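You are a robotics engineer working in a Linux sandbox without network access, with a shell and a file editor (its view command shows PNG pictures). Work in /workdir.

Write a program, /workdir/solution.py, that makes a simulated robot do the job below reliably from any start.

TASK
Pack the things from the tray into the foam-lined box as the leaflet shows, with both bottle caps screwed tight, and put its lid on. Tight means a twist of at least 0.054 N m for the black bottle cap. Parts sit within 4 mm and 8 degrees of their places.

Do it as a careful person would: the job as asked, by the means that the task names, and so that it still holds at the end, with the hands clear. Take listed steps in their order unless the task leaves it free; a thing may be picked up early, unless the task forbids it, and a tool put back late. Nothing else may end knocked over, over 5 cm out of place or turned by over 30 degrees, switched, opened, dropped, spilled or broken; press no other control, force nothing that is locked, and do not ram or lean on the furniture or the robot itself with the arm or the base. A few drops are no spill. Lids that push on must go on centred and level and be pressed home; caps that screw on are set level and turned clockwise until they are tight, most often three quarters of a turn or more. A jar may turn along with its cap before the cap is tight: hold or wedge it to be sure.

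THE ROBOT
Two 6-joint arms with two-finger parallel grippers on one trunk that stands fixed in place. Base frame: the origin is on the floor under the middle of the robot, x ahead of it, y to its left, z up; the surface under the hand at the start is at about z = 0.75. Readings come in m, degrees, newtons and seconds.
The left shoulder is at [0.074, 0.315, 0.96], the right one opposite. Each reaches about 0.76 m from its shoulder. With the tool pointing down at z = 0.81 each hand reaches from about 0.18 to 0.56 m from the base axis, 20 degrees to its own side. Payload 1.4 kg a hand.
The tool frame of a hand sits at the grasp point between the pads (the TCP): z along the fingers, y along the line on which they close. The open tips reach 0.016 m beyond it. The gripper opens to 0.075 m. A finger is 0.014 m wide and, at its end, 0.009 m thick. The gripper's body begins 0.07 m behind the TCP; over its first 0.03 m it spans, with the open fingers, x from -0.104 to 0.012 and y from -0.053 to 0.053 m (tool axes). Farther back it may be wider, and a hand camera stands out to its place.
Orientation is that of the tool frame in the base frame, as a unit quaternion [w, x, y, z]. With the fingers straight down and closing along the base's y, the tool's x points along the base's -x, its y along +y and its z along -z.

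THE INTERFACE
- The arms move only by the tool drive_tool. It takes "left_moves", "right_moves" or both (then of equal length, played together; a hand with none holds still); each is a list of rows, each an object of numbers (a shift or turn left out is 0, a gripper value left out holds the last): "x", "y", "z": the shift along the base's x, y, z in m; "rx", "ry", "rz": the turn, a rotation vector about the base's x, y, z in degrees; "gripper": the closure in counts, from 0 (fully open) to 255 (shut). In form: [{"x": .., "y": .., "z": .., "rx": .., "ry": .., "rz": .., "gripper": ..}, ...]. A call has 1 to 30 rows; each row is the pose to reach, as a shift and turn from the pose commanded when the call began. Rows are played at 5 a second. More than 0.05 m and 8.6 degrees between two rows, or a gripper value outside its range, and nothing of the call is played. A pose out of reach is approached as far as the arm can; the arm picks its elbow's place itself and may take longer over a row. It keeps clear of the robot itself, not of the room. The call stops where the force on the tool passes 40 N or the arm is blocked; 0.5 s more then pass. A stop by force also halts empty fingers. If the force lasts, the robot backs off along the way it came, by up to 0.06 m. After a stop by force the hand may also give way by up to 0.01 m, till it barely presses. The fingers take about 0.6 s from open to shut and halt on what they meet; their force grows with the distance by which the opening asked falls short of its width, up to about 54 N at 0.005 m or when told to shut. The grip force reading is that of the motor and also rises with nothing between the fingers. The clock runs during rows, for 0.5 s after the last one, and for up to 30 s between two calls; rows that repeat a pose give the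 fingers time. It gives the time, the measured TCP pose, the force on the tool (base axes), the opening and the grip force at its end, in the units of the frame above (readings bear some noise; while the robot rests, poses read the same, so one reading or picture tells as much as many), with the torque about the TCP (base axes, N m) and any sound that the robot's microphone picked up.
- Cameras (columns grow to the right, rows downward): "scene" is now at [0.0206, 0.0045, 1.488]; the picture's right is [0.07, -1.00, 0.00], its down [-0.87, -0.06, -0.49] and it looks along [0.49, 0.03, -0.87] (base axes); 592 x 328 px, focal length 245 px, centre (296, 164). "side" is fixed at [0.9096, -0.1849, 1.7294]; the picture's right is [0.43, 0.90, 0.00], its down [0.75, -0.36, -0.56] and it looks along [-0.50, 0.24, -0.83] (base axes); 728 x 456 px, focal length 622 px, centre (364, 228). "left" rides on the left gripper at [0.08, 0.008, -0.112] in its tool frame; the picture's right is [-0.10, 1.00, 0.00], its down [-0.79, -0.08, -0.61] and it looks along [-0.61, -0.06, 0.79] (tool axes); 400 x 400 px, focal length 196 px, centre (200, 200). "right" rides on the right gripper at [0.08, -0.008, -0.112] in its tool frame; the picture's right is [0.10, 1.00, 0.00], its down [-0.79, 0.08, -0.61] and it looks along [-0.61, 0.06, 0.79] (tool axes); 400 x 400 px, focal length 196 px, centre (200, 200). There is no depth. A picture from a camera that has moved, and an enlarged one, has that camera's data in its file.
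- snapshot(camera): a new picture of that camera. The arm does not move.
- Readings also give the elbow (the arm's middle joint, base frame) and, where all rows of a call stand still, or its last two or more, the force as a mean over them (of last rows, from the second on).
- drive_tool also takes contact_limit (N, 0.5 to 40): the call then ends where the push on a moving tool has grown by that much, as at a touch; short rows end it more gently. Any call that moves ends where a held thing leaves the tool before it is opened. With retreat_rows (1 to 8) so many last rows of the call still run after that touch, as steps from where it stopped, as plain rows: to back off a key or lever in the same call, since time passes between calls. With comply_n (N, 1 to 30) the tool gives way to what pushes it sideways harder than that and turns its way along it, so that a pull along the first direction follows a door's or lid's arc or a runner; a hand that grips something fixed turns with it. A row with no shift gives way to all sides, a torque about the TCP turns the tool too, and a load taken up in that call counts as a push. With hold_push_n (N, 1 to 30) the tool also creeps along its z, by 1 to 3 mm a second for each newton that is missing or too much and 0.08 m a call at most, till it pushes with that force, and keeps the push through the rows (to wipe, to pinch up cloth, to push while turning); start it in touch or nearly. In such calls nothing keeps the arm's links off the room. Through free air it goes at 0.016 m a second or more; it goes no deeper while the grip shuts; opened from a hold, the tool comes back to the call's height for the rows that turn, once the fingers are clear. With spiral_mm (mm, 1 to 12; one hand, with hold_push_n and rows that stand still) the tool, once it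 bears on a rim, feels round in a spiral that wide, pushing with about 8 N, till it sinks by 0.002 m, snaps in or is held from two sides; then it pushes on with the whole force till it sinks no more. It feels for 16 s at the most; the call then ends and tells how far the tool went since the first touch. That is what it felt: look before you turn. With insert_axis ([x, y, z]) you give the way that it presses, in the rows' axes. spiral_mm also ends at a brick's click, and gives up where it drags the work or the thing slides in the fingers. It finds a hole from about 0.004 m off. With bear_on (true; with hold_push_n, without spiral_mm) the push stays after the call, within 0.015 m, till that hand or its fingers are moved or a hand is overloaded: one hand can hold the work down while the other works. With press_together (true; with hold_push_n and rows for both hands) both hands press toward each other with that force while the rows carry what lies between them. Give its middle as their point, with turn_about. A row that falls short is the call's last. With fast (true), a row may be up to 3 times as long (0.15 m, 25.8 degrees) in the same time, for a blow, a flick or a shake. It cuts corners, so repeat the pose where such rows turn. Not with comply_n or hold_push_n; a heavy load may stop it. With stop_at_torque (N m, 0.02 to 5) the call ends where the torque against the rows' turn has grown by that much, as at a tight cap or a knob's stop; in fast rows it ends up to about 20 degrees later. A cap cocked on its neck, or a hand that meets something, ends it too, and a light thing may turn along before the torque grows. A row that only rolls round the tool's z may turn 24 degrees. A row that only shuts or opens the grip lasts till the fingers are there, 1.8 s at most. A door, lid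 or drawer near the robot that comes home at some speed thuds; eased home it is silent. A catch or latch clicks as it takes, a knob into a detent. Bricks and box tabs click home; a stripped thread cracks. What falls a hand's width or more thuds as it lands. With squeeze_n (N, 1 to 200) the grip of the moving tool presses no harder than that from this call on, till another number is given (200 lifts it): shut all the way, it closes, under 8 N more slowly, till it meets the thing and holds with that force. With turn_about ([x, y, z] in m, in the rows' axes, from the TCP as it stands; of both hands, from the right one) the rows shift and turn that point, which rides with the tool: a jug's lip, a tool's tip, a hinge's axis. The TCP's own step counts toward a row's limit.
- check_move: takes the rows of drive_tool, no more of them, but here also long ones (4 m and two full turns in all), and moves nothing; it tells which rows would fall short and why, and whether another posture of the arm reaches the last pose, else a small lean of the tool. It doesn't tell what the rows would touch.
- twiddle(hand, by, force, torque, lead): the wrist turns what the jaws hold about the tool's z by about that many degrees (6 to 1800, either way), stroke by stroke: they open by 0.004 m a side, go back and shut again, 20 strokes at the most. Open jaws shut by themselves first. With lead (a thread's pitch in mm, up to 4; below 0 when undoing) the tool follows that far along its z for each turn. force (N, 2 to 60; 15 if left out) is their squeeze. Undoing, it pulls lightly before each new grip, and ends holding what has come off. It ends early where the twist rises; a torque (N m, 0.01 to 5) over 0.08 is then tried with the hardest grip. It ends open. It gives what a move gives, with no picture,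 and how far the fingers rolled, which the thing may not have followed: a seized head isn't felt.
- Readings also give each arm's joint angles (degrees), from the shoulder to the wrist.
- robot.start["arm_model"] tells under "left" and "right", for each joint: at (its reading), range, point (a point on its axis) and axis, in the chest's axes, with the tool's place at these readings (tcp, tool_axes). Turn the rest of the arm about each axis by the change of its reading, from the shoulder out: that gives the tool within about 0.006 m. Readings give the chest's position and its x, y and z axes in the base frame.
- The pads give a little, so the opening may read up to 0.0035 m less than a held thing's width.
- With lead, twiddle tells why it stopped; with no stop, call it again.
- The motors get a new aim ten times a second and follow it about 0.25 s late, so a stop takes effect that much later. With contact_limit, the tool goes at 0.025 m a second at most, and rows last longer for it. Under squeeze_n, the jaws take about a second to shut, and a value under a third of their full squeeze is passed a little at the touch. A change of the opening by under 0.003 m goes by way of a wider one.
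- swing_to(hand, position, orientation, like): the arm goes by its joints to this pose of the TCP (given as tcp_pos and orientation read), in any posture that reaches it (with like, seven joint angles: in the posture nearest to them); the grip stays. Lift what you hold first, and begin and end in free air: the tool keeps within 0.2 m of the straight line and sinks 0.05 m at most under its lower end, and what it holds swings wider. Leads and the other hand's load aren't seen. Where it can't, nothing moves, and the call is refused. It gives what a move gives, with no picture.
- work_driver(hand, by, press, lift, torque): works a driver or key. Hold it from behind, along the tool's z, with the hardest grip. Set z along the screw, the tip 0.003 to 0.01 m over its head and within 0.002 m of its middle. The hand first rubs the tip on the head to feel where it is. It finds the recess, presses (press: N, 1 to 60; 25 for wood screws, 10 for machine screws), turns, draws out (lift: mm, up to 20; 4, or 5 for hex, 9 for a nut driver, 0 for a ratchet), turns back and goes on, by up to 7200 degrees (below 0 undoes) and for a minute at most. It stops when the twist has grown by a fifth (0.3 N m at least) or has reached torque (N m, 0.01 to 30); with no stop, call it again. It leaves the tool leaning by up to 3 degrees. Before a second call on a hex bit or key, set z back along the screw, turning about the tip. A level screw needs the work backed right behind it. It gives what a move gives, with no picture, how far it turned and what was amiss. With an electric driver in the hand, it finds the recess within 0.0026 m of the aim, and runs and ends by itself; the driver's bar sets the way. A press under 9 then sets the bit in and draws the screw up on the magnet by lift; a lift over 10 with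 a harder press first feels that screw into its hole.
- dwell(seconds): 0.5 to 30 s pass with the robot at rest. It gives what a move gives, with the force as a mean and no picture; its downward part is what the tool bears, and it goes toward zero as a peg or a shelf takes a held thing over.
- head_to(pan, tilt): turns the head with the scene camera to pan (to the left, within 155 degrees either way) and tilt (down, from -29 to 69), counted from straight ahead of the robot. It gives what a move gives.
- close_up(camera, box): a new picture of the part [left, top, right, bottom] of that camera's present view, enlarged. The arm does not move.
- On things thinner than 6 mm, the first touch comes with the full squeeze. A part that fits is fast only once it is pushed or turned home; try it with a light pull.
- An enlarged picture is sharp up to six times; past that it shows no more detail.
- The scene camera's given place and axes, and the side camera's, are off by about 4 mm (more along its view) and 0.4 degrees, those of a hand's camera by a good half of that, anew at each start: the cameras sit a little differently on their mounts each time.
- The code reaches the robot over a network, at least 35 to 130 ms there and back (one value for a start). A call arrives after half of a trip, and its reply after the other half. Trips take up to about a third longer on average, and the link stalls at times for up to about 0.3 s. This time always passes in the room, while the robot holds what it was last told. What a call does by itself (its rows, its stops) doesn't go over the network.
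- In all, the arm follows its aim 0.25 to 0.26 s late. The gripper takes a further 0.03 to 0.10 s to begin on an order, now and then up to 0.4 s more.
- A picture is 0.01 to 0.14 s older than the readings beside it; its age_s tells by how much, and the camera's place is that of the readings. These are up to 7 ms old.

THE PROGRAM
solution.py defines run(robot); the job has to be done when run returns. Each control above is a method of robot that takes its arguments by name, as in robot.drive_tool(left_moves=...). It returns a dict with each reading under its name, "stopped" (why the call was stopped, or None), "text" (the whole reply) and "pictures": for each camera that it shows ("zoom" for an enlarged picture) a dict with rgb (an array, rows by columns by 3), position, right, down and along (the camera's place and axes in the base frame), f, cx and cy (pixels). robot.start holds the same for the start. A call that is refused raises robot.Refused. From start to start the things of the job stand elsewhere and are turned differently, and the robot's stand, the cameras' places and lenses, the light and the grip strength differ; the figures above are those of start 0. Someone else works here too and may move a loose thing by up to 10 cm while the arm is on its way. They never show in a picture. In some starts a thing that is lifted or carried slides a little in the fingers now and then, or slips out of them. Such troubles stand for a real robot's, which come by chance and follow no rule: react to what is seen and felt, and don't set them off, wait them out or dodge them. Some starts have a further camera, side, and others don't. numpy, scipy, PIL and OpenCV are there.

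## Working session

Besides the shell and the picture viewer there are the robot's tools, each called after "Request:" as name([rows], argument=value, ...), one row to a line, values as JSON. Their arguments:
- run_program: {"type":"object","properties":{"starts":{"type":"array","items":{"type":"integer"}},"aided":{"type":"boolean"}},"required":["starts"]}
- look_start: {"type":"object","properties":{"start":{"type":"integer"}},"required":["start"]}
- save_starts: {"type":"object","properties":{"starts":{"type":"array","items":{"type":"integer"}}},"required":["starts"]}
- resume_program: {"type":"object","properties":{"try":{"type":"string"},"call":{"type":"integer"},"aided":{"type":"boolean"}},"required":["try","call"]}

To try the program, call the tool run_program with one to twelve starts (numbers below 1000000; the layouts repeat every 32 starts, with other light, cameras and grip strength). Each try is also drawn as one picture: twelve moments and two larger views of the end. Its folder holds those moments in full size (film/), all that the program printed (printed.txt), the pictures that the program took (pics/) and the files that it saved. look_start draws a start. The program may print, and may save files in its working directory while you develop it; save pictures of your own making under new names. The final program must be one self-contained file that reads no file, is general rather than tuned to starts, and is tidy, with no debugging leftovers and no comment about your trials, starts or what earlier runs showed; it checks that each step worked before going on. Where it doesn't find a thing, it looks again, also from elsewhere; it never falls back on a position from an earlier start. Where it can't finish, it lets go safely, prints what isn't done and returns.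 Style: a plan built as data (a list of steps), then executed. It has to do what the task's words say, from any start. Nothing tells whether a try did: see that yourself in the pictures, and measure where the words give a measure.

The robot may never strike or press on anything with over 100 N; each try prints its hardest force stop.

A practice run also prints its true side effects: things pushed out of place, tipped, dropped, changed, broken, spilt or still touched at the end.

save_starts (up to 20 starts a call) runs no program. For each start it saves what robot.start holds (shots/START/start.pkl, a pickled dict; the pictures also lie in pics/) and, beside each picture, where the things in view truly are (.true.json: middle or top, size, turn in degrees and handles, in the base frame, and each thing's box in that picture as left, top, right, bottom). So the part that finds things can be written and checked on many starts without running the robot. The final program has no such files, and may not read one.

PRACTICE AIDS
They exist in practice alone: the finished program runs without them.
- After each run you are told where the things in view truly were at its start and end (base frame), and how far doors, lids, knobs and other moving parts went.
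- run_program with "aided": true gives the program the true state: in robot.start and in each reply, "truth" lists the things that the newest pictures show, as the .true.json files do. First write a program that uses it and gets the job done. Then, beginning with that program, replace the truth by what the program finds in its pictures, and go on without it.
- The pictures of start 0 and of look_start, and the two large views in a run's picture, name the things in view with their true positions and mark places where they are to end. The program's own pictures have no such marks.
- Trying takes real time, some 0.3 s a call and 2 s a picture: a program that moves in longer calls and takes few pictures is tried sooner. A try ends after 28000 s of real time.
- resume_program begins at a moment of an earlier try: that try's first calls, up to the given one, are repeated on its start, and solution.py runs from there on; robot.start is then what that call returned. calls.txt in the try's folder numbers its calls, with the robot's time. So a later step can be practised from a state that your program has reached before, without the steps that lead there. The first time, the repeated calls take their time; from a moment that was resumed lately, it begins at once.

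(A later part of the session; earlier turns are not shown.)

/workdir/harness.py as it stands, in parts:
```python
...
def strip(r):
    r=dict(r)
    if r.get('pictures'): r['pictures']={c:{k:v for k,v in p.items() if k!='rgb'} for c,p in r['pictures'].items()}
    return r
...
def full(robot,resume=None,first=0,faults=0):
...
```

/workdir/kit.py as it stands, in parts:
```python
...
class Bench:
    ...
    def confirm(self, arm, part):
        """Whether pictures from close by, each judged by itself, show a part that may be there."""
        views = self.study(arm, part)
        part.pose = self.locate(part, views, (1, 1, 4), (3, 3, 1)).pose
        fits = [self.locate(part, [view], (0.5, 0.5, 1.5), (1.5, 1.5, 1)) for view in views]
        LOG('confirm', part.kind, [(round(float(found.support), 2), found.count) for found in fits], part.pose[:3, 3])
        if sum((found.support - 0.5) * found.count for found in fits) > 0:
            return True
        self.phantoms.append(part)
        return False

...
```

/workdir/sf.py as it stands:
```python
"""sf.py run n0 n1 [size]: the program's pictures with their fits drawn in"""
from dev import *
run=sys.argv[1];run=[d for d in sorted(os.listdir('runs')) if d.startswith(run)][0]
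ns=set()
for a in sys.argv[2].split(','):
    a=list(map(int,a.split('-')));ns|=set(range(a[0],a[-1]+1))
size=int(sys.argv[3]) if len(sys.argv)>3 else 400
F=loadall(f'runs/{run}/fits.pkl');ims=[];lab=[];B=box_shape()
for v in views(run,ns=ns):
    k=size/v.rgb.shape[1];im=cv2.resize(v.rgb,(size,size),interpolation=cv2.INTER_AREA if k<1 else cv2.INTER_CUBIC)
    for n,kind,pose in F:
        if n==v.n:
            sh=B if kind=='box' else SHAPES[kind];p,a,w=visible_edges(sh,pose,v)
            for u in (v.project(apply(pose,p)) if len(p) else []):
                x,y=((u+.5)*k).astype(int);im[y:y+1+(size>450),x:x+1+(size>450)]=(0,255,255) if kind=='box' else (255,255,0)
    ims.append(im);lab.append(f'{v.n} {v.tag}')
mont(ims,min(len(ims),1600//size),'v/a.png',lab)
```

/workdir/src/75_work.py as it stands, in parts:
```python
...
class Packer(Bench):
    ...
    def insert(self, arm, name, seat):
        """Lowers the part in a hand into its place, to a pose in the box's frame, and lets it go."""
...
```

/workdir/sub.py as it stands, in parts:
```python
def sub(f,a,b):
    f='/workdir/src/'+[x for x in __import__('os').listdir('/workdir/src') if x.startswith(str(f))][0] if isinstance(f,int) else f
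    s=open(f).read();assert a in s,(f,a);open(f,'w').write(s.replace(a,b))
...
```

```bash
cd /workdir && python sf.py 037_start210 138-144,214-220 520; python - <<'EOF'
import re,glob,numpy as np
for d in sorted(glob.glob('/workdir/runs/03[4-7]*')):
    for l in open(d+'/log.txt'):
        if ' confirm ' in l:
            v=[(float(a),int(b)) for a,b in re.findall(r'\(([\d.]+), (\d+)\)',l)]
            if v: print(round(sum(a*b for a,b in v)/max(sum(b for a,b in v),1),2),d[-12:],l.strip()[:130])
EOF
```

```text
0.7 034_start115 [94 231s 44c] confirm brown bottle [(0.68, 186), (0.76, 134), (0.68, 134)] [0.444 0.14  0.753]
0.67 034_start115 [101 261s 58c] confirm heater [(0.73, 287), (0.63, 140), (0.61, 150)] [0.553 0.275 0.755]
0.15 034_start115 [274 608s 105c] confirm cap [(0.03, 6), (0.14, 34), (0.17, 36)] [ 0.348 -0.132  0.79 ]
0.15 034_start115 [281 630s 110c] confirm cap [(0.1, 51), (0.18, 56), (0.17, 48)] [0.4   0.055 0.789]
0.08 034_start115 [359 823s 138c] confirm cap [(0.1, 65), (0.05, 52), (0.09, 40)] [0.51  0.154 0.764]
0.07 034_start115 [366 846s 145c] confirm cap [(0.05, 48), (0.08, 42), (0.07, 45)] [0.552 0.187 0.764]
0.27 034_start115 [394 922s 155c] confirm cap [(0.27, 40), (0.27, 69), (0.26, 68)] [ 0.388 -0.205  0.789]
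0.07 034_start115 [401 945s 162c] confirm cap [(0.07, 25), (0.05, 28), (0.08, 32)] [0.326 0.009 0.789]
0.21 034_start115 [494 1207s 206c] confirm cap [(0.02, 12), (0.31, 49), (0.02, 14)] [ 0.36 -0.2   0.79]
0.45 034_start115 [501 1231s 213c] confirm cap [(0.0, 0), (0.39, 50), (0.5, 52)] [ 0.359 -0.153  0.78 ]
0.08 034_start115 [573 1425s 243c] confirm cap [(0.1, 67), (0.04, 48), (0.08, 46)] [0.495 0.141 0.764]
0.1 034_start115 [580 1449s 251c] confirm cap [(0.06, 34), (0.12, 35), (0.12, 17)] [0.547 0.185 0.754]
0.14 034_start115 [608 1521s 260c] confirm cap [(0.02, 26), (0.21, 36), (0.18, 23)] [ 0.349 -0.135  0.79 ]
0.21 034_start115 [615 1544s 266c] confirm cap [(0.16, 51), (0.23, 54), (0.25, 48)] [0.399 0.052 0.79 ]
0.09 034_start115 [685 1739s 297c] confirm cap [(0.11, 48), (0.08, 45), (0.09, 40)] [0.51  0.151 0.763]
0.06 034_start115 [692 1764s 304c] confirm cap [(0.07, 62), (0.05, 48), (0.06, 45)] [0.497 0.14  0.763]
0.13 034_start115 [720 1838s 314c] confirm cap [(0.0, 0), (0.11, 75), (0.16, 66)] [ 0.368 -0.209  0.792]
0.18 034_start115 [727 1861s 321c] confirm cap [(0.0, 0), (0.18, 78), (0.18, 54)] [ 0.368 -0.185  0.792]
0.24 034_start115 [821 2131s 372c] confirm cap [(0.27, 34), (0.26, 52), (0.22, 72)] [ 0.39 -0.19  0.79]
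0.33 034_start115 [828 2157s 381c] confirm cap [(0.0, 0), (0.31, 51), (0.35, 75)] [ 0.351 -0.153  0.79 ]
0.15 034_start115 [898 2353s 411c] confirm cap [(0.21, 49), (0.15, 22), (0.05, 34)] [0.551 0.196 0.764]
0.26 034_start115 [927 2436s 426c] confirm cap [(0.02, 8), (0.26, 37), (0.39, 14)] [ 0.353 -0.156  0.79 ]
0.38 034_start115 [934 2459s 432c] confirm cap [(0.0, 0), (0.31, 56), (0.47, 48)] [ 0.34  -0.155  0.79 ]
0.29 034_start115 [1006 2654s 463c] confirm cap [(0.28, 27), (0.32, 41), (0.24, 27)] [0.444 0.379 0.764]
0.14 034_start115 [1013 2679s 470c] confirm cap [(0.03, 33), (0.21, 38), (0.19, 29)] [0.577 0.229 0.754]
0.32 034_start115 [1041 2755s 481c] confirm cap [(0.33, 55), (0.37, 49), (0.29, 75)] [ 0.375 -0.193  0.79 ]
0.48 034_start115 [1048 2779s 488c] confirm cap [(0.0, 0), (0.43, 64), (0.52, 71)] [ 0.369 -0.15   0.789]
0.31 034_start124 [88 208s 31c] confirm cap [(0.0, 0), (0.25, 73), (0.42, 41)] [0.645 0.513 0.764]
0.27 034_start124 [95 228s 34c] confirm cap [(0.29, 26), (0.29, 38), (0.24, 29)] [0.407 0.508 0.754]
0.36 034_start124 [102 248s 38c] confirm cap [(0.25, 18), (0.43, 54), (0.32, 60)] [0.553 0.506 0.764]
0.18 034_start124 [109 270s 43c] confirm cap [(0.0, 0), (0.16, 51), (0.29, 12)] [0.661 0.505 0.765]
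0.24 034_start124 [137 348s 52c] confirm cap [(0.02, 25), (0.34, 23), (0.34, 29)] [ 0.338 -0.069  0.791]
0.19 034_start124 [144 371s 59c] confirm cap [(0.04, 25), (0.13, 25), (0.34, 36)] [ 0.338 -0.04   0.79 ]
0.22 034_start124 [151 394s 65c] confirm cap [(0.14, 22), (0.18, 22), (0.29, 36)] [ 0.338 -0.052  0.79 ]
0.09 034_start124 [158 418s 73c] confirm cap [(0.06, 36), (0.09, 22), (0.15, 21)] [0.331 0.152 0.79 ]
0.27 034_start130 [91 222s 46c] confirm white tube [(0.08, 67), (0.49, 85), (0.23, 150)] [0.591 0.354 0.754]
0.55 034_start130 [98 253s 61c] confirm white tube [(0.65, 14), (0.47, 99), (0.66, 60)] [0.572 0.355 0.764]
0.64 034_start130 [722 1295s 143c] confirm white reel [(0.77, 105), (0.62, 176), (0.59, 180)] [0.622 0.112 0.763]
0.68 034_start131 [92 219s 43c] confirm brown bottle [(0.6, 131), (0.75, 134), (0.69, 134)] [0.413 0.144 0.753]
0.71 034_start131 [99 248s 56c] confirm heater [(0.8, 277), (0.63, 141), (0.66, 278)] [0.57  0.144 0.756]
0.89 035_start166 [88 226s 69c] confirm battery [(0.86, 366), (0.88, 260), (0.94, 278)] [0.512 0.477 0.762]
0.82 036_start200 [728 1347s 207c] confirm white tube [(0.83, 112), (0.82, 122), (0.8, 122)] [0.394 0.275 0.766]
0.69 036_start200 [868 1637s 271c] confirm white tube [(0.66, 122), (0.66, 122), (0.76, 114)] [0.584 0.464 0.765]
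0.7 036_start201 [510 1004s 178c] confirm heater [(0.66, 301), (0.72, 301), (0.73, 309)] [0.641 0.054 0.76 ]
0.68 036_start203 [860 1563s 250c] confirm heater [(0.68, 267), (0.65, 276), (0.7, 303)] [0.737 0.094 0.776]
0.65 036_start203 [926 1734s 300c] confirm heater [(0.76, 261), (0.65, 261), (0.55, 301)] [0.765 0.082 0.773]
0.6 036_start206 [100 281s 103c] confirm teal bottle [(0.64, 134), (0.57, 139), (0.6, 138)] [0.266 0.308 0.755]
0.63 036_start206 [107 302s 106c] confirm red reel [(0.57, 117), (0.63, 83), (0.68, 168)] [0.308 0.164 0.755]
0.6 036_start206 [114 349s 137c] confirm brown bottle [(0.56, 204), (0.63, 216), (0.62, 134)] [0.535 0.232 0.753]
0.61 036_start206 [178 515s 178c] confirm teal bottle [(0.64, 134), (0.59, 140), (0.61, 138)] [0.268 0.307 0.754]
0.69 036_start206 [905 1702s 334c] confirm white tube [(0.62, 120), (0.68, 107), (0.77, 119)] [0.379 0.162 0.766]
0.44 036_start207 [810 1438s 228c] confirm thread [(0.47, 86), (0.4, 86), (0.46, 86)] [0.351 0.565 0.761]
0.46 036_start207 [817 1471s 244c] confirm thread [(0.47, 86), (0.39, 86), (0.53, 86)] [0.396 0.565 0.762]
0.86 036_start207 [845 1547s 257c] confirm thread [(0.93, 56), (0.83, 93), (0.85, 95)] [ 0.377 -0.286  0.788]
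0.64 037_start210 [88 225s 70c] confirm red reel [(0.6, 262), (0.74, 127), (0.64, 97)] [0.573 0.369 0.755]
0.6 037_start210 [95 257s 86c] confirm brown bottle [(0.65, 134), (0.63, 134), (0.53, 134)] [0.38  0.308 0.754]
0.75 037_start210 [102 303s 116c] confirm heater [(0.74, 298), (0.7, 99), (0.79, 150)] [0.511 0.26  0.755]
0.32 037_start210 [109 347s 144c] confirm white tube [(0.47, 66), (0.13, 62), (0.33, 89)] [0.601 0.395 0.763]
0.4 037_start210 [116 386s 167c] confirm white tube [(0.46, 85), (0.31, 92), (0.43, 97)] [0.597 0.398 0.768]
0.49 037_start210 [144 474s 192c] confirm white tube [(0.49, 169), (0.51, 163), (0.47, 155)] [0.367 0.142 0.754]
0.3 037_start210 [151 513s 214c] confirm white tube [(0.32, 134), (0.28, 122), (0.29, 111)] [ 0.383 -0.166  0.79 ]
0.5 037_start210 [220 740s 343c] confirm white tube [(0.52, 181), (0.52, 163), (0.46, 157)] [0.367 0.142 0.755]
0.79 037_start215 [90 231s 94c] confirm heater [(0.78, 147), (0.79, 140), (0.79, 138)] [0.523 0.258 0.754]
0.34 037_start215 [97 279s 126c] confirm white tube [(0.37, 108), (0.3, 111), (0.36, 109)] [0.286 0.109 0.765]
0.44 037_start215 [104 324s 157c] confirm white tube [(0.28, 95), (0.51, 107), (0.54, 87)] [0.606 0.264 0.765]
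0.35 037_start215 [132 418s 199c] confirm white tube [(0.39, 104), (0.41, 106), (0.22, 88)] [0.278 0.132 0.767]
0.33 037_start215 [139 457s 222c] confirm white tube [(0.31, 131), (0.35, 112), (0.32, 112)] [ 0.374 -0.142  0.791]
0.65 037_start216 [88 229s 93c] confirm brown bottle [(0.67, 134), (0.65, 134), (0.62, 134)] [0.417 0.334 0.753]
0.7 037_start216 [95 268s 115c] confirm heater [(0.7, 323), (0.61, 138), (0.77, 150)] [0.567 0.371 0.756]
0.53 037_start216 [102 312s 143c] confirm white tube [(0.52, 157), (0.55, 176), (0.51, 166)] [0.439 0.271 0.754]
0.67 037_start216 [109 342s 156c] confirm cap [(0.69, 50), (0.66, 40), (0.65, 51)] [0.405 0.279 0.754]
0.25 037_start219 [310 638s 122c] confirm cap [(0.22, 75), (0.28, 56), (0.25, 42)] [0.425 0.081 0.765]
0.2 037_start219 [317 666s 134c] confirm cap [(0.21, 70), (0.18, 52), (0.22, 55)] [0.435 0.076 0.764]
0.63 037_start219 [687 1456s 309c] confirm cap [(0.6, 54), (0.67, 53), (0.62, 56)] [0.472 0.166 0.765]
0.41 037_start219 [768 1677s 377c] confirm white tube [(0.35, 131), (0.41, 124), (0.46, 125)] [0.423 0.116 0.767]
0.51 037_start219 [775 1710s 394c] confirm white tube [(0.49, 114), (0.52, 111), (0.51, 111)] [0.489 0.09  0.764]
```

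View /workdir/v/a.png

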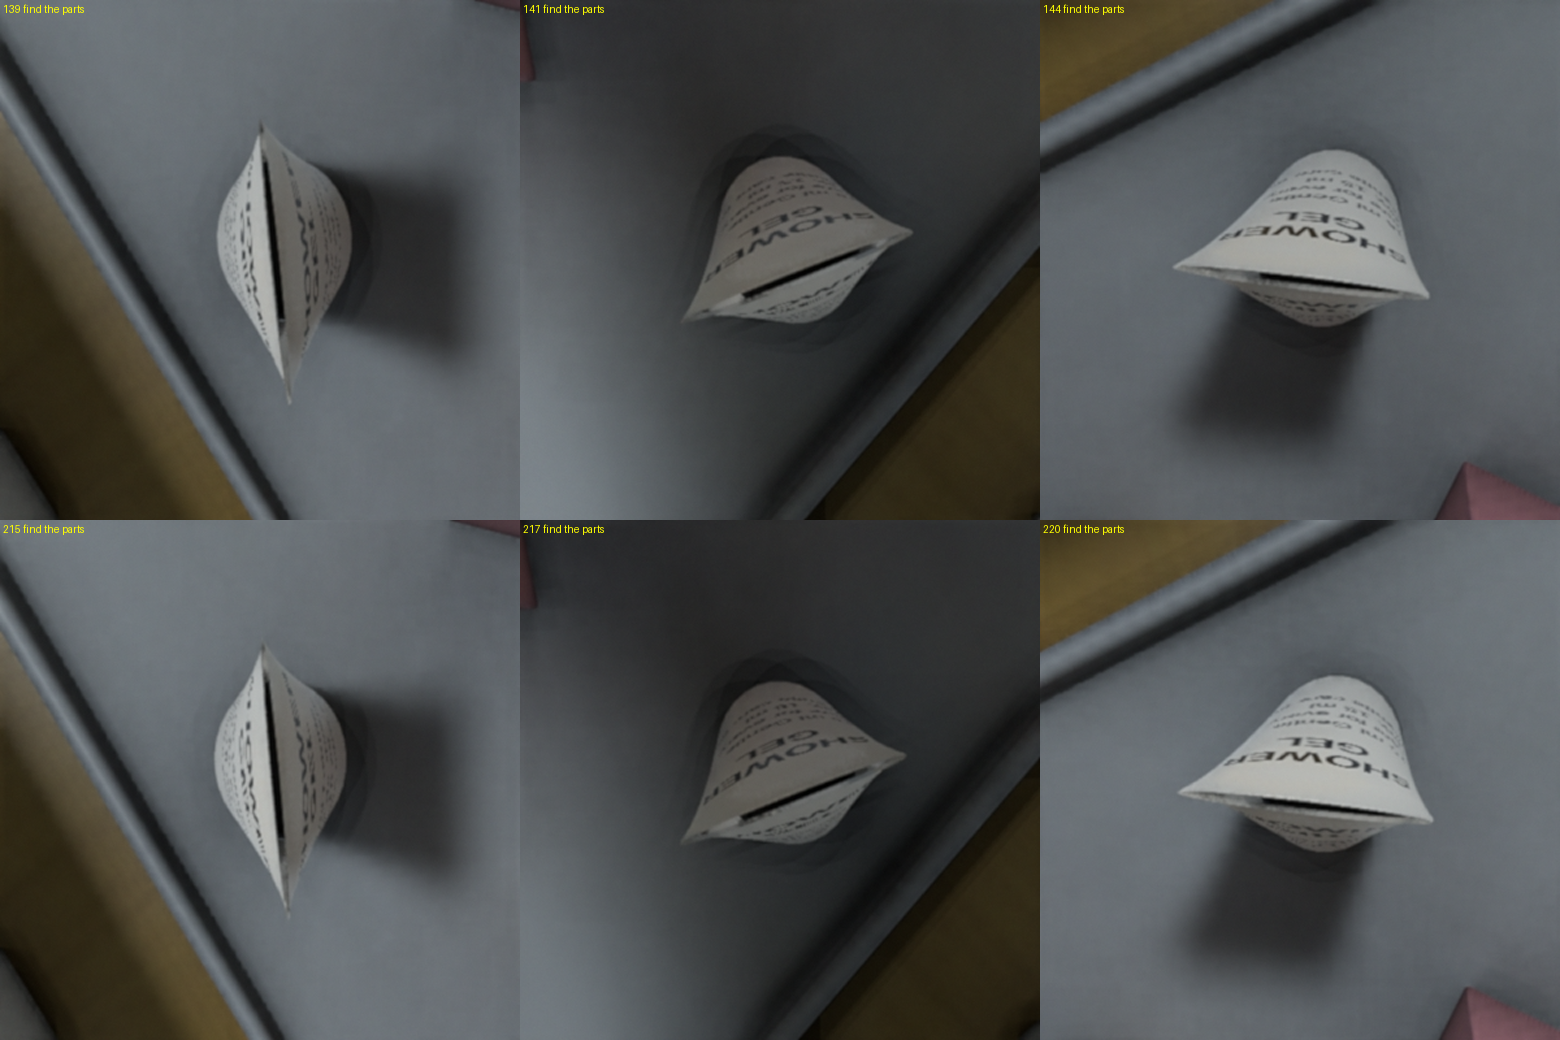

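```bash
cd /workdir && python - <<'EOF'
from sub import *
sub(70,'''        if sum((found.support - 0.5) * found.count for found in fits) > 0:
''','''        needed = 0.45 if part.pose[Z, Z] > 0.7 else 0.5
        if sum((found.support - needed) * found.count for found in fits) > 0:
''')
EOF
python build.py && python final.py && sed -n '/def centred/,/def insert/p' src/75_work.py && cat > solution.py <<'EOF'
import sys; sys.path.insert(0,'/workdir')
from harness import *
def run(robot): full(robot)
EOF
cat t13.py | head -40
```

```text
never used: []
undefined: []
2319 lines; over 120: 0
    def centred(self, pose, name):
        """A pose at a place, in the box's frame; for a cap, moved over the neck of its bottle."""
        if PLACES[name].kind != 'cap':
            return pose
        bottle = self.bottle_for(name)
        neck = inverse(self.box) @ bottle.pose @ shift(z=bottle.shape.high[Z])
        return shift(*(neck - pose)[:2, 3]) @ pose

    def line_up(self, arm, mouth, hop):
        """The tool pose that puts the part in a hand at the mouth of its place; from the third hop on, a little aside.

        The hand is brought close above it, so that one picture shows both the part and the place.
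        """
        if not arm.ease(self.box @ mouth @ inverse(arm.held), 0.028, 0.018):
            raise Trouble(f'something is in the way of the {arm.part.kind}')
        view, before = self.look_at_mouth(arm, mouth), arm.held
        self.check_hold(arm, view)
        if np.greater(gap(before, arm.held), (0.014, 9 * DEG)).any():
            raise Trouble(f'the {arm.part.kind} has moved in the fingers')
        self.check_box([view], self.box @ mouth, spread(0.3, 1.5))
        sight = (inverse(self.box) @ view.pose - mouth)[:3, 3]
        along, across = 0.6 * MM * np.sqrt(max(hop - 1, 0)) * np.array([np.cos(2.4 * hop), np.sin(2.4 * hop)])
        toward, stretch = turn(Z, np.arctan2(sight[Y], sight[X])), np.clip(1.5 * flatness(sight), 1, 3)
        return self.box @ shift(*apply(toward, (along * stretch, across, 0))[0]) @ mouth @ inverse(arm.held)

    def enter(self, arm, name, mouth, probe):
        """Gets the part in a hand some way past the mouth of its place; gives the tool's pose at that mouth."""
        bottle, level = self.bottle_for(name) if arm.part.kind == 'cap' else None, None
        for hop in range(HOPS):
            if bottle:
                self.check_box([arm.look(bottle.corners, 0.07)], bottle.pose, spread(0.3, 1.5))
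                self.sight(arm, bottle, (0.5, 0.5, 2), (1, 1, 0.4), 0.02)
                mouth = self.centred(mouth, name)
            tool = self.line_up(arm, mouth, hop)
            level = level or tool[Z, 3]
            tool[Z, 3] = np.clip(tool[Z, 3], level, level + 2.5 * MM)
            arm.ease(tool, 0.012, 0.008, 0.004)
            LOG(' at', D(self.box @ mouth, arm.tool @ arm.held))
            if self.sinks(arm, tool, probe):
                return tool
            self.check_on_rim(arm, mouth)
            arm.column(tool, 0.013, gain=0)
            if bottle and self.comes_along(arm, bottle):
                arm.column(tool, -probe, 0.005, gain=0)
                return tool
            arm.column(tool, LIFT if bottle else 0.04)
        raise Trouble(f'the {arm.part.kind} does not go into its place')

    def sinks(self, arm, tool, probe):
        """Whether the part in a hand goes in when it is sent past the mouth; if it only rubs, a second push tells."""
        arm.column(tool, -probe, 0.005, gain=0)
        depth = tool[Z, 3] - arm.tool[Z, 3]
        LOG(' in', D(tool @ arm.held, arm.tool @ arm.held), arm.force, 'probe', round(probe / MM))
        if probe - LAG < depth < 0.6 * probe:
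            arm.column(tool, -probe - 0.005, gain=0)
            LOG(' push', D(tool @ arm.held, arm.tool @ arm.held), arm.force)
            return tool[Z, 3] - arm.tool[Z, 3] > max(depth + 2 * MM, 0.6 * probe)
        return depth >= 0.6 * probe

    def comes_along(self, arm, bottle):
        """Whether the cap that a hand has raised a little is on the thread after all, and has lifted its bottle."""
        views, sigma = [arm.look(bottle.corners, 0.02)], bottle.doubt(1.5, (1.5, 1.5, 2.5))
        stays, *lifted = (fit(bottle.shape, shift(z=height) @ bottle.pose, views, sigma, self.blockers(bottle))
                          for height in (0, 0.013, 0.018))
        LOG(' lifts', [(round(float(found.support), 2), found.count, D(bottle.pose, found.pose)) for found in (stays, *lifted)])
        return max(found.support for found in lifted) > stays.support + 0.07

    def insert(self, arm, name, seat):
from t17 import *
ER=np.load('errs.npy')
for i in map(int,sys.argv[1:]):
    job=mkjob(i%32)
    if i>=32:
        for a,e in zip(job.arms.values(),ER[np.random.default_rng(i).integers(len(ER))]): a.model.errors=e
    t0=time.process_time();o=[];n=0
    if len(job.parts)!=16: o.append('only %d'%len(job.parts))
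    for title,m,places in PLAN:
        if m is Job.close: places=('lid',)
        elif m is not Job.pack: continue
        txt=''
        for _ in range(12):
            w=[p for p in places if not job.packed(p) and job.loose(PLACES[p].kind)]
            if not w: break
            try: part,err,leg=job.choose(w[0])
            except Trouble as e:
                txt+=' !!'+str(w);
                for p in w:
                    q=job.loose(PLACES[p].kind)[0];q.place=p;q.pose=job.seats(p)[0][0]
                break
            t=part.pose@leg.grasp;n+=1
            txt+=' '+(part.kind[:2]+part.kind.split()[-1][:2] if ' ' in part.kind else part.kind[:4])+':'+leg.arm.side[0].upper()+'%d'%np.round(np.arccos(np.clip(-t[2,2],-1,1))/DEG)+('*' if err[0] is None else '')
            if leg.end is None:
                arm=leg.arm;arm.part=part;arm.held=squared(inverse(leg.grasp),part.kind,1);arm.opening=leg.width;job.source=(part.pose,t)
                l2=job.plan(part,*err);txt+='~'
                if l2 is None: l2=job.way_back(arm);txt+='?'
                arm.part=None;leg=l2
            part.pose=leg.end
            if leg.final:
                part.place=err[0];txt+='.' if leg.end[2,2]>.9999 else '/'
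                part.pose=job.box@standing(*(inverse(job.box)@leg.end)[:2,3],PLACES[err[0]].floor,yaw_of(inverse(job.box)@leg.end))
        o.append(txt)
    print(i,'%.0fs'%(time.process_time()-t0),n,''.join(o),set(job.awkward) or '',flush=True)
```

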